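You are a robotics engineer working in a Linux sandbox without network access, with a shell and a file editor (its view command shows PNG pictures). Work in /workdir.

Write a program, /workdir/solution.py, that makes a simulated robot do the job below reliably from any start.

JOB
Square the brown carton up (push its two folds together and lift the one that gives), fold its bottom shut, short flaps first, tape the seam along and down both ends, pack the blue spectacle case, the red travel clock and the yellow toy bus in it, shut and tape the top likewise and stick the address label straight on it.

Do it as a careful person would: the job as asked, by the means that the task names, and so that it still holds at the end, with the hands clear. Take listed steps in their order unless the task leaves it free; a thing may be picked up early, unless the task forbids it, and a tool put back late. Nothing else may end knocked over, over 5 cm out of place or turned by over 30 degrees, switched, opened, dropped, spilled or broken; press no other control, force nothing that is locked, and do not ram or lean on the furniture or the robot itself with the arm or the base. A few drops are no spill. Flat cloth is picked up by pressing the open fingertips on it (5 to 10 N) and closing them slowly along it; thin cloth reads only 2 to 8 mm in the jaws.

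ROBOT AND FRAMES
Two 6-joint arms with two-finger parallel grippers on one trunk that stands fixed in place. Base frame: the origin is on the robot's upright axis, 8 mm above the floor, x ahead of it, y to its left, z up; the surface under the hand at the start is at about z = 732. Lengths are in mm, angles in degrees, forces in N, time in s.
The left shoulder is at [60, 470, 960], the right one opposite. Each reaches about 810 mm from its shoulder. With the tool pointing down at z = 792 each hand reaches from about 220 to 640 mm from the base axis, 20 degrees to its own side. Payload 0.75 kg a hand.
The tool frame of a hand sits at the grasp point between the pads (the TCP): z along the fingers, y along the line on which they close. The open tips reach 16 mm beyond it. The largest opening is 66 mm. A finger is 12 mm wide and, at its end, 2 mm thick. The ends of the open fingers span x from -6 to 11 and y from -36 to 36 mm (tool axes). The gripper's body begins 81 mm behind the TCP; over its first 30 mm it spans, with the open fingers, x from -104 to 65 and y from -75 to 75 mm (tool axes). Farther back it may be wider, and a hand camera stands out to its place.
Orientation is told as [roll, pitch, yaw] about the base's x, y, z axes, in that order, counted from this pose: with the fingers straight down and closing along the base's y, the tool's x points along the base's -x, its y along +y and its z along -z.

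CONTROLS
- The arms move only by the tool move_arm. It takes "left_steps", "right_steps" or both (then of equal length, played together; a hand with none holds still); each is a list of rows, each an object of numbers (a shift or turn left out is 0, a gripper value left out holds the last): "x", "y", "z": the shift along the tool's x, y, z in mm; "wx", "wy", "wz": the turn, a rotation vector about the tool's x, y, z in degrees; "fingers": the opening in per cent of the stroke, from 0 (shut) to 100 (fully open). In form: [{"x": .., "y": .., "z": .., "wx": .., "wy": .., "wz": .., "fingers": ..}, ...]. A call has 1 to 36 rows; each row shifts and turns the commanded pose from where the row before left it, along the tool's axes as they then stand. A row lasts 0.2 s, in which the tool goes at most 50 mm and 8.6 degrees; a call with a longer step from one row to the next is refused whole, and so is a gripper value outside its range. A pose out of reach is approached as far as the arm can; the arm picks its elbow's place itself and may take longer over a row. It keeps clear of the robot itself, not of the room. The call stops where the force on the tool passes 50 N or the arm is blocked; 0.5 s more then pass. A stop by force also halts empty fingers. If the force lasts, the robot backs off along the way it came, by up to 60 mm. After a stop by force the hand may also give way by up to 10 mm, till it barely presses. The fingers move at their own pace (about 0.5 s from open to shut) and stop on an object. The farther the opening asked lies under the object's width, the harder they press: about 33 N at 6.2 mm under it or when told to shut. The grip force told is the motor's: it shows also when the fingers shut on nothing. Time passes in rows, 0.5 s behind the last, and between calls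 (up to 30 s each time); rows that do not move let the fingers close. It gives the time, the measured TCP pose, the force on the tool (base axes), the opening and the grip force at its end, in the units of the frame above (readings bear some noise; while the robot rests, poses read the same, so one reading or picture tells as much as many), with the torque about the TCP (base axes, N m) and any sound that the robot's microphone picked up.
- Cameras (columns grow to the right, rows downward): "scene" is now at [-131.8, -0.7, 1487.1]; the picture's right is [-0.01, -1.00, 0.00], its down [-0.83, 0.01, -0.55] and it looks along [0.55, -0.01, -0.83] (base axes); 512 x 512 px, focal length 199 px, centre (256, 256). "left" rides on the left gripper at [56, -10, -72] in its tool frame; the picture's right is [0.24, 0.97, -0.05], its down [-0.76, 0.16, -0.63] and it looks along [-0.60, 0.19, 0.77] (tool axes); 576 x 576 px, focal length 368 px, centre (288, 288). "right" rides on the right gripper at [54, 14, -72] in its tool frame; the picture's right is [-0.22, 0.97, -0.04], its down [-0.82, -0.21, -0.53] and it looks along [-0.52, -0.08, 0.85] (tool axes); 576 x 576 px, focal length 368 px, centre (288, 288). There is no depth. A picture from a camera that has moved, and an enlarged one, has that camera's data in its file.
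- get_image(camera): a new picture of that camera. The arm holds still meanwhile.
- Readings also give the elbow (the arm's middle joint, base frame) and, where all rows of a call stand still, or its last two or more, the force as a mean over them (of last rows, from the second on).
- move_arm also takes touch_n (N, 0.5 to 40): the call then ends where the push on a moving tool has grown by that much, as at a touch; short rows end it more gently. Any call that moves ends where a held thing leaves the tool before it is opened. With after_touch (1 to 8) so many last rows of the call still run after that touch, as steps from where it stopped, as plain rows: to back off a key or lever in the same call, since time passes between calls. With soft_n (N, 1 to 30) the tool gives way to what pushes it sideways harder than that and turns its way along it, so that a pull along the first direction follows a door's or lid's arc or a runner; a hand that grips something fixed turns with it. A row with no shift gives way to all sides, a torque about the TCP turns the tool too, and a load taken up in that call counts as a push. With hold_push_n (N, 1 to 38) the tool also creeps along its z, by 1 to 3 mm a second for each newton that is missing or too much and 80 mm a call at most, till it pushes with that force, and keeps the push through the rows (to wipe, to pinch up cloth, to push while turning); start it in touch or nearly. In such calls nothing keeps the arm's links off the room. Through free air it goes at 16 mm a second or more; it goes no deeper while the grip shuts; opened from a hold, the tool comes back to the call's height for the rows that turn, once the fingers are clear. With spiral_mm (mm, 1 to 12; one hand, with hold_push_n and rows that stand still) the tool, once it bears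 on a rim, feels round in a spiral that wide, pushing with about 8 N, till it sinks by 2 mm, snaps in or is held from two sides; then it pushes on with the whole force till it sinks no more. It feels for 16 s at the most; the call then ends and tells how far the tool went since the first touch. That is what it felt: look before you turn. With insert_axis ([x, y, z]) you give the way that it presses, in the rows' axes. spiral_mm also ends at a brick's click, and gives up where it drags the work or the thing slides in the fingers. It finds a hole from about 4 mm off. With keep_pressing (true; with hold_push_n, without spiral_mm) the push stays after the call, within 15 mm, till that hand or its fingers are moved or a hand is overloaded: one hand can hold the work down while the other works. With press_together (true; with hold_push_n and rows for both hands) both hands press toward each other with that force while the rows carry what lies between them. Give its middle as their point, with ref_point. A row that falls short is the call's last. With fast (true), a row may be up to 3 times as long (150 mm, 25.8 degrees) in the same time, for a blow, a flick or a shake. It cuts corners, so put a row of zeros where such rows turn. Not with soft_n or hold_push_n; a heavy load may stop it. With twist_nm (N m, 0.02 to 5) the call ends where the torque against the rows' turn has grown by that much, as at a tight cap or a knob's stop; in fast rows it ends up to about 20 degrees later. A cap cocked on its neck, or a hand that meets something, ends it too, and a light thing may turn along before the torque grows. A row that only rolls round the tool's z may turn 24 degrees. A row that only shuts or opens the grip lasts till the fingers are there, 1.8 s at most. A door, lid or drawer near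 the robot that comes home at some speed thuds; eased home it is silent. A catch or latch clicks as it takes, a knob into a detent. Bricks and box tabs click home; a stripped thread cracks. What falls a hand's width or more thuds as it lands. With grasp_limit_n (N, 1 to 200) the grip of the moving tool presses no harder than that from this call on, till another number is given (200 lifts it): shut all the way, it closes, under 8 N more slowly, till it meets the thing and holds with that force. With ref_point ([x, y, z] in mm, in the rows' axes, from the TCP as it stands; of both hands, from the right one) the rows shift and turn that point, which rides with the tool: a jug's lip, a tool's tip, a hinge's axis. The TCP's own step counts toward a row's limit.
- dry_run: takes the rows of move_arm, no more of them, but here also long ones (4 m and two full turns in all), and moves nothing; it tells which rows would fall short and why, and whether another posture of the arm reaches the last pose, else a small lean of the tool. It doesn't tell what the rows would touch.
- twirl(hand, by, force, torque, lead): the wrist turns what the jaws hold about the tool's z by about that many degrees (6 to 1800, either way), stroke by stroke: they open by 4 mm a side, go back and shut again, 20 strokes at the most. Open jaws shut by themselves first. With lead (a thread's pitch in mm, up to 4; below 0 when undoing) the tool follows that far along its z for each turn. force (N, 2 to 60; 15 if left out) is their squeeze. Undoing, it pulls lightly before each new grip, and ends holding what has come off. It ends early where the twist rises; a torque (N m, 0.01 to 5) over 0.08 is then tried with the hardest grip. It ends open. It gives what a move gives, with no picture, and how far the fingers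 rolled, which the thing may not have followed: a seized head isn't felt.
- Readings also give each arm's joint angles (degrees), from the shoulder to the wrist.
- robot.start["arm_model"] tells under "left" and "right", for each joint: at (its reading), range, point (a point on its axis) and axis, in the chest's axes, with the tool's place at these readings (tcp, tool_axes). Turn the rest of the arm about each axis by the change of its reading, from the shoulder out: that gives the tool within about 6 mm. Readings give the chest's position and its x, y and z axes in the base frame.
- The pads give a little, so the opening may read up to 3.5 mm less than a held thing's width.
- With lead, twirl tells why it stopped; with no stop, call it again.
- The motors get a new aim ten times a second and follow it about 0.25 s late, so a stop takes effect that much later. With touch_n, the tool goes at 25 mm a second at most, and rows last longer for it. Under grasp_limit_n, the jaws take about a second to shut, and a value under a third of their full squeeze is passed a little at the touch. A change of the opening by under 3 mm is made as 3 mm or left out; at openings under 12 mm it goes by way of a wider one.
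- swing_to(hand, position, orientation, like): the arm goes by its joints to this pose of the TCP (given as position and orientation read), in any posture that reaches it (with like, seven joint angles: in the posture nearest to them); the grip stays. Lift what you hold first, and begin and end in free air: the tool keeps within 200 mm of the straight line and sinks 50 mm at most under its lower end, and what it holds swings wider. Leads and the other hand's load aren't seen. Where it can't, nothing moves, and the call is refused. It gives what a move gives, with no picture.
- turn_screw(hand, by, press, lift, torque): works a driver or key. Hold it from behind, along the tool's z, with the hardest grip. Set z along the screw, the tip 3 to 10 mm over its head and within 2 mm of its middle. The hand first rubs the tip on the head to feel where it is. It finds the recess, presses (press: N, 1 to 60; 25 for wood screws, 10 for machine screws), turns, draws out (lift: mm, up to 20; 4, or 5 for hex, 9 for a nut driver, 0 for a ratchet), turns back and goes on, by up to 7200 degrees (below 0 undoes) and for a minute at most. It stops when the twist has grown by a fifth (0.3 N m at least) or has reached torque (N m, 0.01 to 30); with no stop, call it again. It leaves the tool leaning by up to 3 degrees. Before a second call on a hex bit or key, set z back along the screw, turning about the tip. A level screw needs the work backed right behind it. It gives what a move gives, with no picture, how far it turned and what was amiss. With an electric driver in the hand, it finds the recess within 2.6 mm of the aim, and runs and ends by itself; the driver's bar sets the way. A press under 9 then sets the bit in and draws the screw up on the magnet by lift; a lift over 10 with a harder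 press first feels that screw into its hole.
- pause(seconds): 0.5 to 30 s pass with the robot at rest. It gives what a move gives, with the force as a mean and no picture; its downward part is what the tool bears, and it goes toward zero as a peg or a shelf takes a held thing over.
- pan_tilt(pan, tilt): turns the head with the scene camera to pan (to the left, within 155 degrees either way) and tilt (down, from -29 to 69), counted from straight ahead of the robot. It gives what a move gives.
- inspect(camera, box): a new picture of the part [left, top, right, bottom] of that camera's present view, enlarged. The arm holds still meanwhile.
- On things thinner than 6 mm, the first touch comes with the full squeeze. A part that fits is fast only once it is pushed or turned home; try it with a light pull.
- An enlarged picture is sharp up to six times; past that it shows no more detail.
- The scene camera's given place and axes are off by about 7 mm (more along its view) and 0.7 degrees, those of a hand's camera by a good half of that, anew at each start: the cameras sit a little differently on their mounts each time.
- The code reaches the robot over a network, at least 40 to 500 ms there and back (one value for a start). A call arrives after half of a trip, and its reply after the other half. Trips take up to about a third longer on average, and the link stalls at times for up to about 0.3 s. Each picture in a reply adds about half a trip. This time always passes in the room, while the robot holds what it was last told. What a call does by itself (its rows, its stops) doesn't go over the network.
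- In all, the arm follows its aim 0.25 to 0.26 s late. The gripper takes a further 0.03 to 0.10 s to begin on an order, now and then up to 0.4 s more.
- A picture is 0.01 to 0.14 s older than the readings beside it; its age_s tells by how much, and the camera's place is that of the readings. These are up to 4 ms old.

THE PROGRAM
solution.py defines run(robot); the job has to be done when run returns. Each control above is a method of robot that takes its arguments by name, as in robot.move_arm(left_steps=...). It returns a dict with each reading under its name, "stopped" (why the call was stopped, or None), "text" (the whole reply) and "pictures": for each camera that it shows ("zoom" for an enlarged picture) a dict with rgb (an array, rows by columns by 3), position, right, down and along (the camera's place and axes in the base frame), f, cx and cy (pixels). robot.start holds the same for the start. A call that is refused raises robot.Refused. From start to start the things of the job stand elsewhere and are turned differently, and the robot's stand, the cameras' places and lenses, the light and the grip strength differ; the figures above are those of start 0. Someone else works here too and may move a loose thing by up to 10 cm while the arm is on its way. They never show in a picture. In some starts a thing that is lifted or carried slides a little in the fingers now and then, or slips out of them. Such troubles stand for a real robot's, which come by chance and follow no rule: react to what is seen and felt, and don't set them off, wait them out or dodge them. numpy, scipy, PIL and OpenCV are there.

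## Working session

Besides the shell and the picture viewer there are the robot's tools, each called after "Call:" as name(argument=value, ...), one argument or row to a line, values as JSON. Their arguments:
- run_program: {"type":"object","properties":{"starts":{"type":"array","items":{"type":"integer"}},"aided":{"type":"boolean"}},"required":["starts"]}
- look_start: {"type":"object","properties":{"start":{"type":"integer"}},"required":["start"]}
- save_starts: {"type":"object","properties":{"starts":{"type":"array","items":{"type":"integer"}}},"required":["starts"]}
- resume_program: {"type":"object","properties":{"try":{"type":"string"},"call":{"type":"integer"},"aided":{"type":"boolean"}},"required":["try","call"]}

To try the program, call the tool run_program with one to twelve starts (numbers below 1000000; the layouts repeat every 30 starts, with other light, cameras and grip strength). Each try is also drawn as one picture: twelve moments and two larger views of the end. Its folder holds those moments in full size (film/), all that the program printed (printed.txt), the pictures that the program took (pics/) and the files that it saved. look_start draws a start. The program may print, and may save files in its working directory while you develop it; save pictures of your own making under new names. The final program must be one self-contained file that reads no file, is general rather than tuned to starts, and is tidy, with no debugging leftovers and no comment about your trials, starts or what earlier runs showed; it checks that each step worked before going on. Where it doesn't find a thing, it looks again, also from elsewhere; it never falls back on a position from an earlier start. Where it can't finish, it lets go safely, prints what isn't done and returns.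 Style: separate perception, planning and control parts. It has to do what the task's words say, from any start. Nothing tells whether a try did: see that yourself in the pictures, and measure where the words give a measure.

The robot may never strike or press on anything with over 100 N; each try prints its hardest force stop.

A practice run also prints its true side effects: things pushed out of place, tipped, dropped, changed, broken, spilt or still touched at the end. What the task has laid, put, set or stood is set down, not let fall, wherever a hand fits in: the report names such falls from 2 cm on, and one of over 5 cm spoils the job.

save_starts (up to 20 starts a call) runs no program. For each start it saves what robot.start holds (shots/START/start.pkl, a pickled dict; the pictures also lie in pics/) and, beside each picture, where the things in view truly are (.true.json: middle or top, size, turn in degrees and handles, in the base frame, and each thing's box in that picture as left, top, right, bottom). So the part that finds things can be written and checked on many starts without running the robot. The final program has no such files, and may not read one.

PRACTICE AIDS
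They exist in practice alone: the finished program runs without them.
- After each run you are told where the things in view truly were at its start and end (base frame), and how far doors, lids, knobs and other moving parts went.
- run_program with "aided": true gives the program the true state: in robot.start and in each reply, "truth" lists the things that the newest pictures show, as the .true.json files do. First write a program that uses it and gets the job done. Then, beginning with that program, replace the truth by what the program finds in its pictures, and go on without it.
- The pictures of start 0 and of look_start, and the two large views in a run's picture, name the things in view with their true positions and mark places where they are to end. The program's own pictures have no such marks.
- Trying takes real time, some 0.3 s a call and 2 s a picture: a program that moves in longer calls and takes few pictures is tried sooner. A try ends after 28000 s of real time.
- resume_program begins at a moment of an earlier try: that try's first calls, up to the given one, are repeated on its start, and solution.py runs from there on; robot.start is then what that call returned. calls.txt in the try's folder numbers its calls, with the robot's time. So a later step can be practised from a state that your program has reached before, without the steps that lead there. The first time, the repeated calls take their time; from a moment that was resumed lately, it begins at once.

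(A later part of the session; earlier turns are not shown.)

Call:
run_program(
  starts=[8,18,6],
  aided=true,
)

```text
start 8: the program ran to its end; ended at 209 s after 121 calls; force stops 0; side effects: none; picture: runs/070_start8/film.png
truly, at the start (base frame, mm): blue spectacle case middle [570.0, 256.0, 751.0], turned 130.0 degrees; brown carton inside top [393.0, -150.0, 807.0], turned -91.0 degrees; red travel clock middle [433.0, 32.0, 746.0], turned 152.0 degrees; yellow toy bus middle [473.0, 128.0, 752.0], turned 114.0 degrees; address label middle [580.0, 30.0, 808.0], turned -97.0 degrees; brown carton left bottom flap middle [356.0, -114.0, 741.0], turned to 0.0 degrees (shut 90.0, open 0.0); brown carton front bottom flap middle [351.0, -149.0, 735.0], turned to 0.0 degrees (shut 90.0, open 0.0); brown carton left wall middle [438.0, -116.0, 741.0], turned to 2.0 degrees (shut 90.0, open 0.0); brown carton back bottom flap middle [348.0, -289.0, 744.0], turned to 0.0 degrees (shut 90.0, open 0.0); brown carton back wall middle [434.0, -291.0, 744.0], turned to 178.0 degrees (shut 90.0, open 0.0); brown carton left top flap middle [520.0, -118.0, 741.0], turned to 0.0 degrees (shut 90.0, open 0.0); brown carton front top flap middle [523.0, -153.0, 735.0], turned to 0.0 degrees (shut 90.0, open 0.0); brown carton back top flap middle [520.0, -293.0, 744.0], turned to 0.0 degrees (shut 90.0, open 0.0); label feeder middle [606.0, 27.0, 771.0], turned -97.0 degrees
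truly, at the end (base frame, mm): brown carton middle [439.0, -125.0, 735.0], turned -93.0 degrees; blue spectacle case middle [570.0, 256.0, 751.0], turned 130.0 degrees; brown carton inside top [394.0, -123.0, 807.0], turned -93.0 degrees; red travel clock middle [435.0, 51.0, 746.0], turned 159.0 degrees; yellow toy bus middle [473.0, 128.0, 752.0], turned 114.0 degrees; address label middle [580.0, 30.0, 808.0], turned -97.0 degrees; brown carton right wall middle [430.0, -298.0, 751.0], turned to 13.0 degrees (shut 90.0, open 0.0); brown carton left wall middle [440.0, -88.0, 755.0], turned to 13.0 degrees (shut 90.0, open 0.0); brown carton right top flap middle [512.0, -302.0, 751.0], turned to -0.0 degrees (shut 90.0, open 0.0); brown carton back wall middle [432.0, -261.0, 771.0], turned to 167.0 degrees (shut 90.0, open 0.0); brown carton left top flap middle [523.0, -92.0, 754.0], turned to 1.3 degrees (shut 90.0, open 0.0); brown carton right bottom flap middle [347.0, -294.0, 751.0], turned to -0.0 degrees (shut 90.0, open 0.0); brown carton left bottom flap middle [358.0, -83.0, 754.0], turned to 0.0 degrees (shut 90.0, open 0.0); brown carton back top flap middle [518.0, -265.0, 771.0], turned to 0.0 degrees (shut 90.0, open 0.0); brown carton back bottom flap middle [345.0, -257.0, 770.0], turned to 0.0 degrees (shut 90.0, open 0.0); label feeder middle [606.0, 27.0, 771.0], turned -97.0 degrees
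truly, parts that move: brown carton left bottom flap turns from 90 (shut) to 0 (open) degrees: 0 at the start, 0 to 0 on the way, 0 at the end; brown carton front bottom flap turns from 90 (shut) to 0 (open) degrees: 0 at the start, 0 to 0.3 on the way, 0.3 at the end; brown carton left wall turns from 90 (shut) to 0 (open) degrees: 2 at the start, 2 to 46.3 on the way, 13 at the end; brown carton back bottom flap turns from 90 (shut) to 0 (open) degrees: 0 at the start, 0 to 0 on the way, 0 at the end; brown carton back wall turns from 90 (shut) to 0 (open) degrees: 178 at the start, 133.7 to 178 on the way, 167 at the end; brown carton left top flap turns from 90 (shut) to 0 (open) degrees: 0 at the start, 0 to 1.6 on the way, 1.3 at the end; brown carton front top flap turns from 90 (shut) to 0 (open) degrees: 0 at the start, -0.6 to 0.5 on the way, -0.6 at the end; brown carton back top flap turns from 90 (shut) to 0 (open) degrees: 0 at the start, 0 to 0 on the way, 0 at the end

start 18: the program ran to its end; ended at 233 s after 118 calls; force stops 0; side effects: none; picture: runs/070_start18/film.png
truly, at the start (base frame, mm): brown carton middle [395.0, -230.0, 745.0], turned -96.0 degrees; blue spectacle case middle [391.0, 228.0, 761.0], turned 56.0 degrees; brown carton inside top [351.0, -225.0, 817.0], turned -96.0 degrees; red travel clock middle [580.0, 145.0, 757.0], turned -39.0 degrees; yellow toy bus middle [367.0, 90.0, 763.0], turned 152.0 degrees; address label middle [501.0, -50.0, 819.0], turned -60.0 degrees; brown carton back wall middle [381.0, -369.0, 754.0], turned to 178.0 degrees (shut 90.0, open 0.0); brown carton back top flap middle [467.0, -378.0, 754.0], turned to 0.0 degrees (shut 90.0, open 0.0); brown carton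 front top flap middle [481.0, -239.0, 745.0], turned to 0.0 degrees (shut 90.0, open 0.0); brown carton left wall middle [399.0, -195.0, 752.0], turned to 2.0 degrees (shut 90.0, open 0.0); brown carton left top flap middle [481.0, -203.0, 752.0], turned to 0.0 degrees (shut 90.0, open 0.0); brown carton back bottom flap middle [295.0, -360.0, 754.0], turned to 0.0 degrees (shut 90.0, open 0.0); brown carton front bottom flap middle [310.0, -221.0, 745.0], turned to 0.0 degrees (shut 90.0, open 0.0); brown carton left bottom flap middle [317.0, -186.0, 752.0], turned to 0.0 degrees (shut 90.0, open 0.0); label feeder middle [523.0, -37.0, 781.0], turned -60.0 degrees; parcel leaflet middle [700.0, -357.0, 876.0], turned -105.0 degrees
truly, at the end (base frame, mm): brown carton middle [343.0, -184.0, 745.0], turned -94.0 degrees; blue spectacle case middle [391.0, 228.0, 761.0], turned 56.0 degrees; brown carton inside top [298.0, -181.0, 817.0], turned -94.0 degrees; red travel clock middle [580.0, 145.0, 757.0], turned -39.0 degrees; yellow toy bus middle [367.0, 90.0, 763.0], turned 152.0 degrees; address label middle [501.0, -50.0, 819.0], turned -60.0 degrees; brown carton left wall middle [345.0, -147.0, 760.0], turned to 8.8 degrees (shut 90.0, open 0.0); brown carton right top flap middle [413.0, -363.0, 756.0], turned to -0.0 degrees (shut 90.0, open 0.0); brown carton left top flap middle [427.0, -153.0, 760.0], turned to 0.0 degrees (shut 90.0, open 0.0); brown carton back wall middle [333.0, -322.0, 771.0], turned to 171.2 degrees (shut 90.0, open 0.0); brown carton left bottom flap middle [263.0, -142.0, 760.0], turned to 0.0 degrees (shut 90.0, open 0.0); brown carton right bottom flap middle [249.0, -352.0, 756.0], turned to -0.0 degrees (shut 90.0,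 open 0.0); brown carton back top flap middle [420.0, -327.0, 771.0], turned to 0.0 degrees (shut 90.0, open 0.0); red tape gun middle [355.0, -598.0, 773.0], turned -30.0 degrees; brown carton front top flap middle [429.0, -189.0, 745.0], turned to 0.1 degrees (shut 90.0, open 0.0); brown carton back bottom flap middle [247.0, -316.0, 771.0], turned to -0.0 degrees (shut 90.0, open 0.0)
truly, parts that move: brown carton back wall turns from 90 (shut) to 0 (open) degrees: 178 at the start, 138.8 to 178 on the way, 171.2 at the end; brown carton back top flap turns from 90 (shut) to 0 (open) degrees: 0 at the start, 0 to 0 on the way, 0 at the end; brown carton front top flap turns from 90 (shut) to 0 (open) degrees: 0 at the start, 0 to 0.1 on the way, 0.1 at the end; brown carton left wall turns from 90 (shut) to 0 (open) degrees: 2 at the start, 2 to 41.2 on the way, 8.8 at the end; brown carton left top flap turns from 90 (shut) to 0 (open) degrees: 0 at the start, 0 to 0 on the way, 0 at the end; brown carton back bottom flap turns from 90 (shut) to 0 (open) degrees: 0 at the start, 0 to 0 on the way, -0 at the end; brown carton front bottom flap turns from 90 (shut) to 0 (open) degrees: 0 at the start, 0 to 0.1 on the way, 0.1 at the end; brown carton left bottom flap turns from 90 (shut) to 0 (open) degrees: 0 at the start, 0 to 0 on the way, 0 at the end

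start 6: the program ran to its end; ended at 150 s after 76 calls; force stops 0; side effects: wj carton right is still touched; wj carton left is still touched; picture: runs/070_start6/film.png
truly, at the start (base frame, mm): brown carton middle [453.0, -69.0, 736.0], turned -77.0 degrees; blue spectacle case middle [570.0, 219.0, 751.0], turned 59.0 degrees; brown carton inside top [409.0, -79.0, 807.0], turned -77.0 degrees; red travel clock middle [398.0, 332.0, 747.0], turned -32.0 degrees; yellow toy bus middle [454.0, 198.0, 753.0], turned -152.0 degrees; address label middle [596.0, 51.0, 809.0], turned -87.0 degrees; brown carton left bottom flap middle [364.0, -53.0, 742.0], turned to 0.0 degrees (shut 90.0, open 0.0); brown carton front bottom flap middle [368.0, -88.0, 736.0], turned to 0.0 degrees (shut 90.0, open 0.0); brown carton left wall middle [445.0, -35.0, 742.0], turned to 2.0 degrees (shut 90.0, open 0.0); brown carton back bottom flap middle [399.0, -225.0, 744.0], turned to 0.0 degrees (shut 90.0, open 0.0); brown carton back wall middle [483.0, -206.0, 744.0], turned to 178.0 degrees (shut 90.0, open 0.0); brown carton left top flap middle [525.0, -17.0, 742.0], turned to 0.0 degrees (shut 90.0, open 0.0); brown carton front top flap middle [537.0, -50.0, 736.0], turned to 0.0 degrees (shut 90.0, open 0.0); brown carton back top flap middle [568.0, -187.0, 744.0], turned to 0.0 degrees (shut 90.0, open 0.0); label feeder middle [622.0, 53.0, 771.0], turned -87.0 degrees
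truly, at the end (base frame, mm): brown carton middle [453.0, -65.0, 745.0], turned -79.0 degrees; blue spectacle case middle [570.0, 219.0, 751.0], turned 59.0 degrees; brown carton inside top [408.0, -68.0, 816.0], turned -79.0 degrees; red travel clock middle [398.0, 332.0, 747.0], turned -32.0 degrees; yellow toy bus middle [454.0, 198.0, 753.0], turned -152.0 degrees; address label middle [596.0, 51.0, 809.0], turned -87.0 degrees; brown carton left wall middle [446.0, -30.0, 749.0], turned to 2.1 degrees (shut 90.0, open 0.0); brown carton left bottom flap middle [365.0, -46.0, 749.0], turned to 0.0 degrees (shut 90.0, open 0.0); brown carton back wall middle [480.0, -201.0, 763.0], turned to 177.9 degrees (shut 90.0, open 0.0); brown carton left top flap middle [527.0, -14.0, 748.0], turned to 0.0 degrees (shut 90.0, open 0.0); brown carton front bottom flap middle [368.0, -82.0, 745.0], turned to 0.0 degrees (shut 90.0, open 0.0); brown carton back top flap middle [565.0, -184.0, 763.0], turned to 0.0 degrees (shut 90.0, open 0.0); brown carton back bottom flap middle [396.0, -218.0, 764.0], turned to 0.0 degrees (shut 90.0, open 0.0); brown carton front top flap middle [537.0, -48.0, 744.0], turned to 0.0 degrees (shut 90.0, open 0.0); red tape gun middle [534.0, -480.0, 763.0], turned -31.0 degrees; label feeder middle [622.0, 53.0, 771.0], turned -87.0 degrees
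truly, parts that move: brown carton left bottom flap turns from 90 (shut) to 0 (open) degrees: 0 at the start, 0 to 0 on the way, 0 at the end; brown carton front bottom flap turns from 90 (shut) to 0 (open) degrees: 0 at the start, 0 to 0 on the way, 0 at the end; brown carton left wall turns from 90 (shut) to 0 (open) degrees: 2 at the start, 2 to 2.1 on the way, 2.1 at the end; brown carton back bottom flap turns from 90 (shut) to 0 (open) degrees: 0 at the start, 0 to 0 on the way, 0 at the end; brown carton back wall turns from 90 (shut) to 0 (open) degrees: 178 at the start, 177.9 to 178 on the way, 177.9 at the end; brown carton left top flap turns from 90 (shut) to 0 (open) degrees: 0 at the start, 0 to 0 on the way, 0 at the end; brown carton front top flap turns from 90 (shut) to 0 (open) degrees: 0 at the start, 0 to 0 on the way, 0 at the end; brown carton back top flap turns from 90 (shut) to 0 (open) degrees: 0 at the start, 0 to 0 on the way, 0 at the end
FAILED xs #76 Mishap('the hands were stopped at the folds')
```

```bash
cd /workdir; grep -h 'RES\|^##' runs/070_start*/log.txt; bash dev/s.sh '070_start6' get_ready | tail -12;  bash dev/s.sh '070_start8' get_ready | sed -n '7,40p'
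```

```text
RES -5.5 dh 2.6 (15, 180) [349.9, (12, 350, 335)]
RES -4 dh 3.6 (15, 180) [349.5, (12, 346, 330)]
RES -2.7 dh 4.5 (15, 180) [348.8, (12, 345, 328)]
RES -1.5 dh 6.1 (15, 180) [348.5, (12, 345, 328)]
RES -0.3 dh 7.1 (15, 180) [348.2, (12, 344, 329)]
RES -5.5 dh -0.1 (20, 180) [352.7, (12, 353, 352), (17, 352, 351), (22, 352, 351), (28, 351, 351)]
RES -4 dh -0.0 (20, 180) [353.6, (12, 352, 337)]
RES -2.7 dh 2.4 (20, 180) [351.8, (12, 348, 331)]
RES -1.5 dh 3.5 (20, 180) [351.2, (12, 346, 327)]
RES -0.3 dh 4.4 (20, 180) [350.8, (12, 346, 324)]
#69 press_folds L [419,32,736] sf[9,8,-1] F[1,1,0] w14 R [509,-322,732] sf[-4,11,0] F[-3,-11,8] w43
#70 press_folds L [419,34,736] sf[9,6,0] F[-1,5,5] w14 R [507,-314,758] sf[-3,6,-1] F[4,-12,-1] w44
#71 press_folds L [420,35,736] sf[8,5,0] F[-1,3,6] w14 R [506,-306,809] sf[-7,22,1] F[3,-15,1] w44
#72 press_folds L [420,36,736] sf[8,4,0] F[-5,14,2] w14 R [504,-312,757] sf[0,4,0] F[5,-17,2] w44
#73 press_folds L [420,36,736] sf[8,4,0] F[-3,6,3] w14 R [505,-306,809] sf[-6,21,1] F[2,-14,2] w44
#74 press_folds L [420,36,736] sf[8,4,0] F[-6,20,3] w14 R [504,-312,756] sf[0,4,1] F[5,-21,1] w44
#75 press_folds L [420,36,736] sf[8,4,0] F[-3,9,8] w14 R [504,-305,809] sf[-6,20,1] F[1,-14,1] w44
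#76 !! move_arm stopped in row 11 (right hand): the arm was blocked (hand on something outside); the commanded pose is now the measured one []
#76 press_folds L [420,36,736] sf[0,0,0] F[-1,3,5] w14 R [503,-313,759] sf[0,0,0] F[3,0,-2] w44
<run_path>.Mishap: the hands were stopped at the folds

PRINT FAILED xs #76 Mishap('the hands were stopped at the folds')
room [0,0,0]
#67 t=107 view [437,-151,735] -91 0
  carton q=0.35 len=3603 [433,-149,735] yaw -91.3 corner 2 [0,0,0,0]
#68 xs L [435,-34,735] sf[1,0,0] F[-1,1,3] w14 R [426,-404,735] sf[2,-1,0] F[-2,0,5] w44
#69 xs R [429,-402,735] sf[-1,11,-1] F[-3,-3,4] w44
#70 press_folds L [434,-35,735] sf[2,1,0] F[-2,9,7] w14 R [430,-397,735] sf[-2,3,0] F[-2,-7,1] w44
#71 press_folds L [434,-34,735] sf[2,0,0] F[-2,14,6] w14 R [432,-395,761] sf[-4,5,-3] F[2,-12,-1] w44
#72 press_folds L [434,-34,735] sf[2,0,0] F[-1,12,10] w14 R [431,-387,811] sf[-2,21,1] F[-2,-18,2] w45
#73 press_folds L [434,-34,735] sf[2,0,0] F[-5,21,6] w14 R [430,-394,760] sf[-2,4,-2] F[1,-18,2] w45
#74 press_folds L [435,-34,735] sf[1,0,0] F[-1,11,12] w14 R [430,-387,810] sf[-1,20,2] F[-2,-19,2] w45
#75 press_folds L [435,-34,735] sf[1,0,0] F[-6,31,9] w14 R [431,-394,759] sf[-3,4,-1] F[2,-23,2] w45
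#76 press_folds L [435,-34,735] sf[1,0,0] F[-2,12,9] w14 R [431,-386,811] sf[-2,20,0] F[-2,-17,1] w45
#77 press_folds L [436,-36,735] sf[0,1,0] F[-2,30,7] w14 R [432,-395,760] sf[-4,4,-2] F[1,-29,3] w45
#78 press_folds L [436,-35,735] sf[0,1,0] F[0,9,7] w14 R [432,-387,812] sf[-3,21,0] F[-2,-18,2] w45
RES -5.5 dh -0.1 (20,180) [352.7,(12,353,352),(17,352,351),(22,352,351),(28,351,351)]
#79 press_folds L [437,-35,735] sf[-1,1,0] F[2,1,9] w14 R [430,-397,736] sf[-2,4,-2] F[0,-3,1] w45
#80 xs L [438,-22,798] sf[-2,0,-3] F[2,-3,0] w14 R [426,-405,795] sf[2,0,0] F[-1,0,-1] w44
#83 t=139 view [434,-145,735] -92 0
  carton q=0.35 len=3688 [430,-143,735] yaw -91.8 corner 2 [0,0,0,0]
#84 xs L [433,-27,735] sf[0,-1,0] F[0,3,7] w14 R [422,-399,735] sf[0,0,0] F[1,-1,0] w44
#85 xs R [421,-389,735] sf[2,6,1] F[0,-3,2] w44
#86 press_folds L [434,-26,735] sf[0,-1,0] F[3,6,8] w14 R [420,-389,735] sf[2,3,1] F[-1,-8,0] w44
#87 press_folds L [434,-26,735] sf[0,-1,0] F[3,9,8] w14 R [423,-386,761] sf[0,3,0] F[1,-12,-1] w44
#88 press_folds L [434,-26,735] sf[0,-1,0] F[2,7,5] w14 R [425,-363,817] sf[-2,4,-3] F[-1,-8,1] w44
RES -4 dh -0 (20,180) [353.6,(12,352,337)]
#89 press_folds L [433,-26,735] sf[1,-1,0] F[2,0,4] w14 R [422,-388,736] sf[1,2,0] F[-1,0,0] w44
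#90 xs L [435,-15,798] sf[-1,0,-3] F[2,-3,-1] w14 R [420,-398,797] sf[2,1,-1] F[0,0,-2] w44
#93 t=157 view [435,-138,735] -92 0
  carton q=0.32 len=3583 [436,-137,735] yaw -92.3 corner 2 [0,0,0,0]
#94 xs L [443,-20,735] sf[-2,-2,0] F[-1,-1,1] w14 R [425,-393,735] sf[1,0,0] F[-2,-2,7] w44
#95 xs R [426,-380,737] sf[1,4,1] F[-2,-4,0] w45
#96 press_folds L [442,-19,735] sf[-1,-1,0] F[3,1,2] w14 R [427,-379,737] sf[0,1,0] F[-2,-6,0] w45
#97 press_folds L [441,-18,735] sf[0,-2,0] F[3,7,1] w14 R [426,-373,763] sf[1,-2,-1] F[0,-10,-1] w45
#98 press_folds L [441,-18,735] sf[0,-2,0] F[3,4,2] w14 R [426,-347,815] sf[2,-5,-1] F[-1,-5,0] w45
```

```bash
cd /workdir; cat dev/sub.py
cd dev; python3 - <<'E'
from sub import *
between('p_','    def take_folds','    def overbend','''    def take_folds(self, grips, carton):
        """Feel for the table beside both folds, and slide the carton up against the left fingertips."""
        poses = {side: grip.pose(carton, 6, -6) for side, grip in grips.items()}
        self.rig.move(step=6, rest=1, **{side: [pose, Goal(pose, None, -4 * UP)] for side, pose in poses.items()})
        edges = {side: grip.edge(self.arms[side].pose) for side, grip in grips.items()}
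        rises = {side: max(edges[side][2] - grip.edge(poses[side])[2], -3) for side, grip in grips.items()}
        if max(rises.values()) > 5:
            raise Mishap('a finger came down on the carton')
        left, right = grips['left']._replace(rise=rises['left']), grips['right']._replace(rise=rises['right'] - self.undercut)
        slid = carton._replace(base=carton.base @ upright(carton.base.local(edges['left'])[0], 0, 0, 0))
        height = right.pose(slid).p[2]
        for _ in range(3):
            self.rig.move(step=3, right=[right.pose(carton, 6), right.pose(slid, -2)])
            error = self.arms['right'].pose.p[2] - height
            log('height', round(error, 1))
            if abs(error) < 1:
                break
            right = right._replace(rise=right.rise - error)
        grips = {'left': left, 'right': right}
        self.press_folds(grips, slid, [FLAT], 8, step=4)
        return grips, slid

    def open_folds(self, grips, carton):
        """Push the folds together and lift the right one, harder and harder till it gives."""
        opened = carton._replace(corner=max(carton.corner, 42))
        for force in (13, 17, 21):
            self.press_folds(grips, carton, [13], force, step=6)
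            self.press_folds(grips, carton, [opened.corner], 9)
            span = norm(np.subtract(*(grip.edge(self.arms[side].pose) for side, grip in grips.items())))
            excess = span - norm(LENGTH * EX + WIDTH * opened.across)
            log('span', force, round(excess, 1))
            if abs(excess) < 14:
                return
            if excess < 0:
                break
        else:
            self.press_folds(grips, carton, [FLAT], 5)
        self.undercut = np.clip(self.undercut - 1.3 * np.sign(excess), 0, 5)
        ways = {side: self.arms[side].pose.shifted(-SIDES[side] * 6 * carton.base.R[:, 0]) for side in SIDES}
        self.rig.move(step=10, **{side: [pose.shifted(3 * UP), pose.shifted(60 * UP)] for side, pose in ways.items()})
        raise Mishap('the folds do not give' if excess > 0 else 'a fold has slipped off the fingertips')

''')
sub('p_','''    """Opening the flat carton into a square tube."""
''','''    """Opening the flat carton into a square tube."""

    undercut = 2.5      # how far under the right fold's crease the fingertips' edges take it
''')
E
cat sim.py | head -150; OMP_NUM_THREADS=1 timeout 560 python3 sim.py square_up: all 2>&1 | cut -c1-220
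```

```text
def sub(f,a,b,n=1):
    import glob
    f=glob.glob('/workdir/src/'+f+'*')[0]; s=open(f).read(); assert s.count(a)>=1 and (n==0 or s.count(a)==n),(f,s.count(a),a); open(f,'w').write(s.replace(a,b))
def between(f,a,b,new):
    import glob
    f=glob.glob('/workdir/src/'+f+'*')[0]; s=open(f).read(); i=s.index(a); j=s.index(b,i+1) if b else len(s); open(f,'w').write(s[:i]+new+s[j:])
"""kinematic dry run on the true layouts: sim.py STEPS STARTS [-v]"""
import sys,time,traceback,types; sys.path.insert(0,'/workdir/dev')
import lib
from lib import *
DB=pickle.load(open('/workdir/dev/db.pkl','rb')); V='-v' in sys.argv
SAID=[]
lib.log=print if V else (lambda *a:SAID.append(' '.join(map(str,a))) if a[0] in os.environ.get('SAY','').split() else None); lib.truth_line=lambda T:''; lib.print=lib.log
Kinematics.lead=lambda s,*a:np.zeros(6)
class Fake:
    class Refused(Exception): pass
    def __init__(s,st):
        s.start=pickle.load(open(f'/workdir/shots/{st}/start.pkl','rb')); s.fresh={}; s.rows=0; s.notes=[]; s.z=DB[st]['z']
        s.q={h:six(s.start[h+'_joint angles']) for h in SIDES}; s.p={h:Kinematics(h).forward(s.q[h]) for h in SIDES}; s.w=dict.fromkeys(SIDES,66.); s.start=s.rep()
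    def rep(s):
        r=dict(s.start); r['pictures']=dict.fromkeys(('zoom','scene'),s.start['pictures']['scene']); r['stopped']=None; r['text']='heard: rip\nheard: snap'
        for h in SIDES:
            p=Kinematics(h).forward(s.q[h]); p=p.shifted(UP*max(0,s.z-p.at(TIP)[2]))
            r[h+'_position']=list(p.p); r[h+'_orientation']=list(Rotation.from_matrix(p.R@TOOL_DOWN).as_euler('xyz',degrees=True)); r[h+'_joint angles']=np.insert(s.q[h],2,0); r[h+'_gripper_width']=s.w[h]
        return r
    def where(s): return '>'.join(f.name for f in traceback.extract_stack() if '_all' in f.filename and f.name not in ('move','attempts'))
    def put(s,h,p,near,jump):
        K=Kinematics(h); q=K.inverse(p,near); s.p[h]=p
        if K.margin(q)<-3: s.notes.append(f'REACH {h} {s.where()}'); lib.log('reach',f0(q))
        elif jump and np.abs(q-s.q[h]).max()>35: s.notes.append(f'JUMP {h} {s.where()}')
        s.q[h]=q
    def swing_to(s,hand,position,orientation,like): s.put(hand,Pose(vec(*position),R_from_rpy(orientation)),six(like),False); return s.rep()
    def move_arm(s,**k):
        n=max(len(k.get(h+'_steps',[])) for h in SIDES); s.rows+=n+4
        for i in range(n):
            hs=[h for h in SIDES if h+'_steps' in k]
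            for h in hs:
                r=k[h+'_steps'][i]; s.put(h,s.p[h]@Pose(vec(*[r.get(a,0) for a in 'xyz']),from_rotvec([r.get('w'+a,0) for a in 'xyz'])),s.q[h],True)
                if 'fingers' in r: s.w[h]=r['fingers']*.66
            if s.job.scene.things and i%2==(n-1)%2:
                for h in hs:
                    o=Kinematics(OTHER[h]); qo=s.q[OTHER[h]]; g=Room(h,s.job.scene.fixtures()+hand_boxes(o.forward(qo))[:4]+o.links(qo),s.w[h]).gaps(s.q[h])
                    if g.min()<2 and not (g.argmin()==2 and 'take_label' in s.where()): s.notes.append(f"HIT {h} {'leaflet feeder label plate rail motor bracket camera upper fore'.split()[g.argmin()]} {s.where()}")
        return s.rep()
    def inspect(s,**k): return {'pictures':s.rep()['pictures']}
    get_image=inspect
    def __getattr__(s,n): return lambda **k:s.rep()
lib._move=Rig.move
for a in sys.argv[3:]:
    if a.endswith('.py'): exec(open(a).read(),vars(lib))
def make(st):
    job=Job(Fake(st)); job.rig.robot.job=job; d=DB[st]; sc=job.scene; z=d['z']
    def survey():
        for n,v in d.items():
            if n.isupper(): k=getattr(lib,n); sc.things[k]=Thing(k,upright(v[0],v[1],z,v[2]),vec(v[3],v[3],v[4]),0)
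        sc.carton=Carton.flat(upright(*d['carton'][:2],z,d['carton'][2]))
    def look(guess,**k): sc.carton=guess; return guess
    sc.survey=survey; sc.look_for=lambda k,*a,**kw:sc.things[k]; sc.look_at_carton=look
    c=job.rig.calibration; c.table=z; c.see_fingers=lambda *a:True; c.solve=lambda:None
    job.rig.turn_head(0,0); survey()
    exec(open('/workdir/dev/stubs.py').read(),{**vars(lib),'job':job,'sc':sc})
    return job
def one(st):
    SAID.clear(); job=make(st); t=time.time(); names=sys.argv[1].split(','); out=''
    if ':' in names[0]:
        N=[n for n,_ in Job.STEPS]; lo,hi=names[0].split(':'); names=N[N.index(lo) if lo else 0:N.index(hi)+1 if hi else None]
    if names[0]!='get_ready': [job.rig.swing(h,PARKED[h]) for h in SIDES]
    for n in names:
        try: (getattr(job,n) if hasattr(job,n) else lambda:getattr(lib,n)(job))(); lib.log('==',n,f0(job.scene.carton.base.p[:2]),round(job.scene.carton.base.yaw))
        except Trouble as e: out=f'TROUBLE {e} @'+'>'.join(f.name for f in traceback.extract_tb(e.__traceback__)[1:] if f.name!='attempts'); break
    c=job.scene.carton.base
    return f'{st} {time.time()-t:.0f}s sim{job.rig.robot.rows*.2:.0f} {f0([*c.p[:2],c.yaw])} {" ".join(SAID)} {out} '+'; '.join(dict.fromkeys(job.rig.robot.notes))
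if __name__=='__main__':
    import multiprocessing as mp
    S=range(30) if sys.argv[2]=='all' else eval(sys.argv[2]+',')
    for r in (map(one,S) if V else mp.Pool(2).imap(one,S)): print(r,flush=True)
0 9s sim761 [400, -85, -46]   HIT left plate turn_over>bring_to_site>carry>travel_both>travel; HIT left plate turn_over>bring_to_site>carry>squeeze
1 20s sim905 [340, -105, -52]  TROUBLE the tape gun has turned in the jaws @tape_seam 
2 22s sim805 [440, -145, -40]   
3 26s sim864 [380, -205, -40]   
4 10s sim790 [400, -65, -40]   
5 11s sim824 [380, -165, -34]   
6 3s sim45 [407, 28, -78]  TROUBLE there is no room to work on the table @stand_up>clear_site>choose_place 
7 22s sim792 [420, -65, -46]   
8 12s sim251 [440, -145, -40]  TROUBLE there is no room to work on the table @turn_over>bring_to_site>clear_site>choose_place 
9 9s sim291 [360, -185, -46]  TROUBLE there is no room to work on the table @turn_over>bring_to_site>clear_site>choose_place 
10 10s sim791 [380, -85, -40]   
11 19s sim848 [380, -85, -52]   
12 9s sim745 [400, -85, -46]   
13 16s sim834 [400, -85, -52]   
14 7s sim775 [400, -85, -46]   
15 25s sim350 [380, -85, -28]  TROUBLE there is no room to work on the table @turn_over>bring_to_site>clear_site>choose_place HIT right feeder shut_bottom>fold_short_flaps>pinch_short_flaps>bend_flaps>settle>bring_to_sit
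16 12s sim826 [440, -65, -46]   
17 8s sim810 [400, -145, -40]   
18 14s sim838 [360, -105, -52]  TROUBLE there is no room to work on the table @stick_label>lay_label>take_label>settle>bring_to_site>clear_site>choose_place 
19 11s sim787 [400, -65, -40]   
20 4s sim58 [440, -84, -90]  TROUBLE there is no room to work on the table @stand_up>clear_site>choose_place 
21 0s sim0 [376, -114, -102]  TROUBLE there is no room to work on the table @square_up>make_room>plan_flat_place>choose_place 
22 5s sim361 [360, -105, -46]  TROUBLE the spectacle case is out of reach @pack>pack_item>put_aside>pull_nearer 
23 11s sim793 [400, -85, -52]   
24 12s sim153 [440, -145, -40]  TROUBLE there is no room to work on the table @shut_bottom>fold_short_flaps>pinch_short_flaps>bend_flaps>settle>bring_to_site>clear_site>choose_place 
25 9s sim770 [380, -85, -40]   
26 0s sim0 [251, -25, -82]  TROUBLE there is no room to work on the table @square_up>make_room>plan_flat_place>choose_place 
27 8s sim796 [360, -105, -46]   
28 17s sim759 [420, -65, -46]   
29 8s sim797 [380, -85, -40]   
```

```bash
cd /workdir; cat src/h_plan.py src/j_plan_flaps.py
```

```text
# ======================================================================================
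# Planning: room for an arm
# ======================================================================================

def around(*ranges):
    """All combinations of some values, each range given with its best value first; the best come first."""
    ranks = grid(*[np.arange(len(values)) for values in ranges])
    order = np.argsort(((ranks / np.maximum(ranks.max(0), 2)) ** 2).sum(1), kind='stable')
    return [tuple(values[k] for values, k in zip(ranges, rank)) for rank in ranks[order]]


def either_way(reach, step):
    return sorted(steps(reach, step), key=abs)


class Choice(namedtuple('Choice', 'option slack')):
    """An option with its slack: 1 or more is ample, at 0 or less it will not do and the choice is false."""

    def __bool__(self):
        return bool(self.slack > 0)


def best_of(options, slack):
    """The first option with ample slack. The more fair ones have been seen, the less will do."""
    best, fair = Choice(None, 0.0), 0
    for option in options:
        choice = Choice(option, slack(option))
        best = max(best, choice, key=lambda each: each.slack)
        if best.slack * (1 + fair / 4) >= 1:
            break
        fair += bool(choice)
    return best


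def least(slacks):
    """Make one slack of those that a generator yields, ending at the first that will not do."""
    def slack(option):
        lowest = 1.0
        for value in slacks(option):
            lowest = min(lowest, float(value))
            if lowest <= 0:
                break
        return lowest
    return slack


class Room:
    """What one arm, with its hand and its load, has to keep clear of."""

    BERTH = 30.0

    def __init__(self, side, boxes, width=WIDEST, load=NO_LOAD):
        self.arm, self.blocks = Kinematics(side), Blocks(boxes)
        self.hand = np.vstack([hand_points(round(width))] + [edge_points(box.corners(), 35) for box in load.boxes])

    def gaps(self, q):
        tool, joints, _ = self.arm.chain(q)
        ends = link_box(joints[2], joints[3], 32).corners()
        forearm = np.linspace(ends[::2], ends[1::2], 8).reshape(-1, 3)
        return self.blocks.gaps(np.vstack([tool.at(self.hand), forearm]))

    def slack(self, way, gap=12.0):
        """1 or more where a way is well within reach and clear by the gap, 0 or less where it is not at all."""
        angles = [self.arm.inverse(goal.pose) for goal in as_goals(way)]
        slack = min(map(self.arm.margin, angles)) / 12
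        if slack <= 0 or np.abs(np.diff(angles, axis=0)).max(initial=0) > 170:
            return 0.0
        return min(slack, min(self.gaps(q).min() for q in angles) / gap)

    def choose(self, options, gap=12.0):
        """The best of some ways."""
        return best_of(options, lambda way: self.slack(way, gap))

    def _raised(self, q, shift):
        raised = self.arm.inverse(self.arm.forward(q).shifted(shift), q)
        raised[2] = max(raised[2], CRANK + 20)
        return raised if self.arm.margin(raised) > 0 and np.abs(raised - q).max() < 60 else vec(*raised[:3], *q[3:])

    def _detours(self, start, goal):
        yield []
        for lift in (50, 100, 170, 250):
            first, last = self._raised(start, lift * UP), self._raised(goal, lift * UP)
            yield from ([last], [first], [first, last])
        chance = np.random.default_rng(0)
        for _ in range(150):
            first, middle, last = (self._raised(q, chance.uniform((-spread, -spread, 0), (spread, spread, 2 * spread)))
                                   for q, spread in ((start, 60), ((start + goal) / 2, 170), (goal, 60)))
            yield [first, middle, last]

    def _spaced(self, corners):
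        path = []
        for a, b in zip(corners, corners[1:]):
            poses = [self.arm.forward(q) for q in np.linspace(a, b, 5)]
            rows = max(np.max(np.divide(p.gap(n), (32, 6.4))) for p, n in zip(poses, poses[1:])) * 4
            path += list(np.linspace(a, b, int(max(rows, np.abs(b - a).max() / 12)) + 2)[1:])
        return path

    def route(self, start, pose):
        """Poses that lead from some joint angles to a pose, giving all things a berth."""
        goal = self.arm.inverse(pose)
        ends = [(self.arm.forward(q).p, self.gaps(q)) for q in (start, goal)]

        def is_clear(q, slope):
            here = self.arm.forward(q).p
            needed = np.min([gaps - 5 + slope * norm(here - end) for end, gaps in ends], 0)
            return (self.gaps(q) >= np.minimum(needed, self.BERTH)).all()

        for slope in (0.25, 0.0):
            for detour in self._detours(start, goal):
                path = self._spaced([start, *detour, goal])
                if all(is_clear(q, slope) for q in path):
                    return [self.arm.forward(q) for q in path]
        raise Trouble(f'there is no free way for the {self.arm.side} hand')


def choose_ways(ways, boxes, width=WIDEST):
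    """For each hand the best of the ways that ways(side) yields."""
    chosen, slack = {}, 1.0
    for side in SIDES:
        choice = Room(side, boxes, width).choose(ways(side))
        if not choice:
            return choice
        chosen[side], slack = choice.option, min(slack, choice.slack)
    return Choice(chosen, slack)


# ======================================================================================
# Planning: folding, taping and carrying
# ======================================================================================

SHORT_FLAPS = {'left': LEFT, 'right': RIGHT}
LONG_FLAPS = {'left': BACK, 'right': FRONT}
PINCH_DEPTH = 27.0
SPREAD = -38.0      # where the long flaps rest for packing


def inward(frame, side):
    """The heading from a hand's end of the carton to its middle."""
    return frame.yaw + 90 - 90 * SIDES[side]


class Flap:
    """One free flap of the standing carton, to be bent inward (sense 1) or outward (-1) by a fingertip."""

    def __init__(self, carton, k, sense):
        self.hinge, self.rest, self.sense = carton._replace(corner=90).hinge(k), carton.flaps[k], sense
        self.length, self.radius = (LENGTH, 46.0) if k in (FRONT, BACK) else (WIDTH, 37.0)

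    def spot(self, angle, off=0.0):
        """Where the fingertip touches the flap at some angle, or stands off it."""
        return self.hinge.at(rot_x(-angle) @ (0, -BOARD / 2 - self.sense * (BOARD + off), self.radius))

    def push(self, angle):
        """The force that holds it there. The crease is elastic at first and then yields."""
        moment = np.clip(0.049 * self.sense * (angle - self.rest), 0, max(0.31 + 0.018 * self.sense * angle, 0))
        return self.hinge.R @ rot_x(-angle) @ EY * self.sense * moment * self.length / self.radius

    def stroke(self, angles):
        """Spots and pushes that come down beside the flap and bend it through some angles.

        A flap that leans against the stroke is first carried upright by its edge."""
        leaning = max(-self.sense * self.rest, 0)
        out, low = 25 + FLAP * sin(leaning), FLAP * cos(leaning) - 26
        way = [((out, 70 if self.sense > 0 and leaning < 10 else 100), NO_PUSH), ((out, low), NO_PUSH),
               ((out - 12, low + 2), NO_PUSH), ((14, self.radius), self.push(0))]
        return ([(self.hinge.at((0, -self.sense * beside, height)), push) for (beside, height), push in way]
                + [(self.spot(angle), self.push(angle)) for angle in angles])


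def over_short_flap(carton, side):
    """Tool axes with the jaws closing along the seam."""
    return [tool_axes(inward(carton.base, side), lean, SIDES[side] * roll)
            for lean, roll in around((14, 20, 8, 26), (-90, 90))]


def over_long_flap(carton, side, leans, cants):
    """Tool axes that lean in from a hand's end of the carton, and a little from its side."""
    return [carton.base.R @ rot_x(-SIDES[side] * cant) @ tool_axes(90 - 90 * SIDES[side], lean)
            for lean, cant in around(leans, cants)]


def plan_short_flaps(carton, boxes):
    """Each hand folds its short flap in with one finger, and ends astride of flap and wall."""
    def ways(side):
        flap = Flap(carton, SHORT_FLAPS[side], 1)
        for axes in over_short_flap(carton, side):
            closing = axes[:, 1] * np.sign(axes[:, 1] @ flap.hinge.R[:, 1])
            spots = flap.stroke((25, 50, 70, 90)) + [
                (flap.hinge.at((0, inside, height)), -down * UP) for inside, height, down in
                ((37, -PINCH_DEPTH, 6), (34, -PINCH_DEPTH, 6), (42, 0, 0), (42, 80, 0))]
            yield [Goal(tip_pose(spot - closing * width / 2 - 6 * axes[:, 0], axes), width, push)
                   for (spot, push), width in zip(spots, [0] * 6 + [30] + [WIDEST] * 5)]

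    return choose_ways(ways, boxes)


def plan_long_flaps(carton, boxes):
    """The hands push the long flaps down from opposite sides, so that the carton stays where it is."""
    def ways(side):
        flap = Flap(carton, LONG_FLAPS[side], 1)
        back = [(flap.spot(55, 6), NO_PUSH), (flap.spot(65, 70), NO_PUSH)]
        for axes in over_long_flap(carton, side, (35, 40, 28), (12, 22)):
            yield [Goal(tip_pose(spot, axes), 0, push) for spot, push in flap.stroke((20, 45, 70, 92)) + back]

    return choose_ways(ways, boxes, 0)


def plan_spreading(carton, boxes):
    """The hands bend the long flaps outward, to make room for a hand between them."""
    def ways(side):
        flap = Flap(carton, LONG_FLAPS[side], -1)
        back = [(flap.spot(SPREAD + 8), NO_PUSH), (flap.hinge.at((0, 0, 100)), NO_PUSH)]
        for axes in over_long_flap(carton, side, (28, 32, 22), (8, 14)):
            yield [Goal(tip_pose(spot, axes), 0, push) for spot, push in flap.stroke((-25, -50, -72)) + back]

    return choose_ways(ways, boxes, 0)


def pressing(spot, axes, width, push, height=60):
    return [Goal(tip_pose(spot + height * UP, axes), width), Goal(tip_pose(spot, axes), width, push)]


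def plan_seam_hold(carton, boxes):
    """The left hand presses both long flaps down, with a finger on either side of the seam."""
    spot, push = carton.rim.at((-45, 0, BOARD)), carton.base.R @ (1, 0, -15)
    return Room('left', boxes).choose(pressing(spot, tool_axes(carton.base.yaw, lean), WIDEST, push, 85)
                                      for lean in (34, 40, 28))


def plan_side_hold(carton, boxes):
    """The left hand steadies the carton from beside the seam, clear of the gun."""
    spot, push = carton.rim.at((-20, 50, BOARD)), carton.base.R @ (-2, -1.5, -18)
    return Room('left', boxes, 0).choose(pressing(spot, tool_axes(carton.base.yaw - turn, lean, -90), 0, push, 30)
                                         for turn, lean in around((60, 75), (42, 50)))


GUN_WEIGHT, CARTON_WEIGHT, ITEM_WEIGHT = 4.7, 1.0, 0.8
GUN_LEANS = (38, 35)     # of the fingers on the handle, for the wrist to follow the whole seam


def gun_grasp(lean=GUN_LEANS[0]):
    """The tool in the gun's frame."""
    return Pose(GUN_GRIP, tool_axes(0, lean, 180))


def gun_load(grasp):
    boxes = Thing(GUN, upright(0, 0, 0, 0), np.ones(3), 0).boxes()
    return Load.held_by(grasp, boxes, GUN_WEIGHT, ROLLER)


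class Track(namedtuple('Track', 'x z normal pitch')):
    """A point of the tape's way in the carton's rim frame, the tilt of the surface there, and that of the gun."""

    FORCES = {90: 7.0, 0: 11.0, -90: 9.0}

    def goal(self, carton, grasp, effort=0.0, off=0.0):
        """The right hand's goal for the roller to press on that point, or to stand off it."""
        normal = rot_y(self.normal) @ UP
        axes = rot_y(self.pitch) @ np.column_stack([-UP, EX, -EY])
        gun = Pose(vec(self.x, 0, self.z) + (ROLLER_RADIUS + off) * normal - axes @ ROLLER, axes)
        return Goal(carton.rim @ gun @ grasp, None, carton.rim.R @ (-effort * self.FORCES[self.normal] * normal))


BESIDE_RIGHT_END = Track(END + 40, 10, 90, 6)
# The tape's way, in stretches that are each long enough for the tape to be heard coming off the roll.
UP_AND_OVER = [[Track(END, -56, 90, 6), Track(END, -39, 90, 6)], [Track(END, -39, 90, 6), Track(END, -8, 90, 6)],
               [Track(END, 6, 90, 6), Track(END - 22, BOARD, 0, 2), Track(60, BOARD, 0, 1)],
               [Track(60, BOARD, 0, 1), Track(15, BOARD, 0, 0)]]
ON_AND_DOWN = [[Track(15, BOARD, 0, 0), Track(-35, BOARD, 0, -14)], [Track(-35, BOARD, 0, -14), Track(-85, BOARD, 0, -30)],
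               [Track(-END - 20, BOARD, 0, -44), Track(-END, -14, -90, -52), Track(-END, -33, -90, -52)],
               [Track(-END, -33, -90, -52), Track(-END, -58, -90, -52)]]
CUTS = [Track(-END, -58, -90, pitch) for pitch in (-34, -26)]      # tilted back, the gun sets its blade on the tape
AWAY = [Track(-END - 16, -54, -90, -36), Track(-END - 20, 15, -90, -34), Track(-END - 10, 70, -90, -20)]


def taping_slack(carton, boxes, grasp):
    tracks = [UP_AND_OVER[0][0], *[stretch[-1] for stretch in UP_AND_OVER + ON_AND_DOWN], CUTS[-1], *AWAY]
    way = [tracks[0].goal(carton, grasp, off=25)] + [track.goal(carton, grasp) for track in tracks]
    return Room('right', boxes, 26, gun_load(grasp)).slack(way)


def plan_end_view(carton, boxes):
    """A pose from which the right hand's camera sees the end wall that the head's camera cannot."""
    return Room('right', boxes).choose(tip_pose(carton.rim.at((END + off, 0, 25)), tool_axes(carton.base.yaw + 180, lean))
                                       for off, lean in around((70, 45), (25, 35)))


def gun_slack(scene, place, grasp):
    """How well the right hand can pick the gun up from a place, or put it down there."""
    room = Room('right', scene.boxes(but=[GUN]) + [scene.carton.box, scene.top()], 54)
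    return 1.5 * room.slack([(place @ grasp).shifted(up * UP) for up in (0, 100)])


def plan_gun_grasp(scene, places, leans):
    """A grasp on the handle that suits some places of the gun. Where the wrist needs it, it is a little askew."""
    options = (Pose(GUN_GRIP, rot_z(turn) @ rot_x(cant) @ gun_grasp(lean).R)
               for lean, turn, cant in around(leans, either_way(12, 4), either_way(8, 8)))
    return best_of(options, least(lambda grasp: (gun_slack(scene, place, grasp) for place in places)))


def plan_gun_rest(scene):
    """A free place from which the gun can be picked up for taping."""
    blocks = Blocks(scene.boxes(but=[GUN]) + [scene.carton.box])

    def slacks(place):
        points = np.vstack([edge_points(box.corners()) for box in scene.things[GUN]._replace(pose=place).boxes()])
        yield scene.edge_distance(points).min() / 30
        yield blocks.gaps(points).min() / 25 - 0.6
        yield gun_slack(scene, place, gun_grasp())

    return best_of((upright(400 + x, y - 560, scene.table, 40 + yaw) @ upright(-GUN_GRIP[0], 0, 0, 0) for x, y, yaw in
                    around(either_way(120, 30), either_way(150, 30), either_way(120, 20))), least(slacks))


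def closing_slacks(scene, carton, boxes):
    """What has to hold for the carton to be shut and taped where it stands."""
    yield scene.edge_distance(carton._replace(flaps=np.zeros(4)).box.corners()).min() / 20 - 0.2
    yield Blocks(boxes).gaps(carton.outline()).min() / 25
    yield taping_slack(carton, boxes, gun_grasp())
    for plan in (plan_seam_hold, plan_side_hold, plan_short_flaps, plan_long_flaps):
        yield plan(carton, boxes).slack


SQUEEZE = 9.0


class Squeeze(namedtuple('Squeeze', 'frame roll lean')):
    """The carton held by its end walls: the open left fingers roll it, the shut right ones are its pivot.

    The frame is level and midway between the hands. The roll counts from where the left hand's bracket is on top.
    Half way round that hand lies level, and upside down it leans from above again."""

    def goal(self, side, force=0.0, off=0.0):
        sign, lean = SIDES[side], 90 - (90 - self.lean) * cos(self.roll)
        axes = rot_x(self.roll) @ tool_axes(0, lean) if side == 'left' else tool_axes(138, 67, 55)
        spot = self.frame.at((-sign * (END + 5 * norm(axes[1:, 2]) + off), 0, 0))
        push = force * (sign * self.frame.R[:, 0] + 0.07 * UP)
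        return Goal(tip_pose(spot, self.frame.R @ axes), WIDEST if side == 'left' else 0.0, push)

    def raised(self, height):
        return self._replace(frame=self.frame.shifted(height * UP))

    def toward(self, other):
        """Holds in between, up to another one."""
        distance, angle = self.frame.gap(other.frame)
        shares = np.linspace(0, 1, int(max(distance / 60, angle / 12, abs(other.roll - self.roll) / 12)) + 2)[1:]
        return [Squeeze(self.frame.toward(other.frame, share), *((1 - share) * vec(*self[1:]) + share * vec(*other[1:])))
                for share in shares]


def plan_squeeze(carton, boxes, roll):
    """How the hands take hold of the standing carton, or let go of it."""
    def slacks(hold):
        for side in SIDES:
            yield Room(side, boxes).slack([hold.goal(side), hold.goal(side, off=18)])

    frame = carton.tube.shifted((12 if carton.under else -12) * UP)
    return best_of((Squeeze(frame, roll, lean) for lean in (46, 42, 55, 70)), least(slacks))


def plan_carrying(carton, site, boxes):
    """The holds through which the hands take the carton to a site, and turn it over if it is to stand on its other end."""
    over = carton.under != site.under
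    first, last = plan_squeeze(carton, boxes, 180 * over).option, plan_squeeze(site, boxes, 0).option
    if not (first and last):
        return Choice(None, 0.0)
    rooms, points = {side: Room(side, boxes) for side in SIDES}, last.frame.local(site.outline())

    def way(x, y, height, yaw):
        level = site.base.p[2] + height
        middle = [Squeeze(upright(x, y, level, yaw), roll, 46) for roll in (180, 20) if over]
        keys = [first, first.raised(level - first.frame.p[2]), *middle, last.raised(level - last.frame.p[2]), last.raised(30)]
        return [first] + [hold for a, b in zip(keys, keys[1:]) for hold in a.toward(b)] + [last]

    def slacks(holds):
        for side, room in rooms.items():
            yield room.slack([hold.goal(side) for hold in holds])
        for hold in holds[1:-1]:
            yield rooms['left'].blocks.gaps(hold.frame.at(points @ rot_x(hold.roll).T)).min() / 20

    options = around((370, 330), (-110, -60, -160), (175, 240), (-24, -15)) if over else [(0, 0, h, 0) for h in (110, 170)]
    return best_of((way(*values) for values in options), least(slacks))
```

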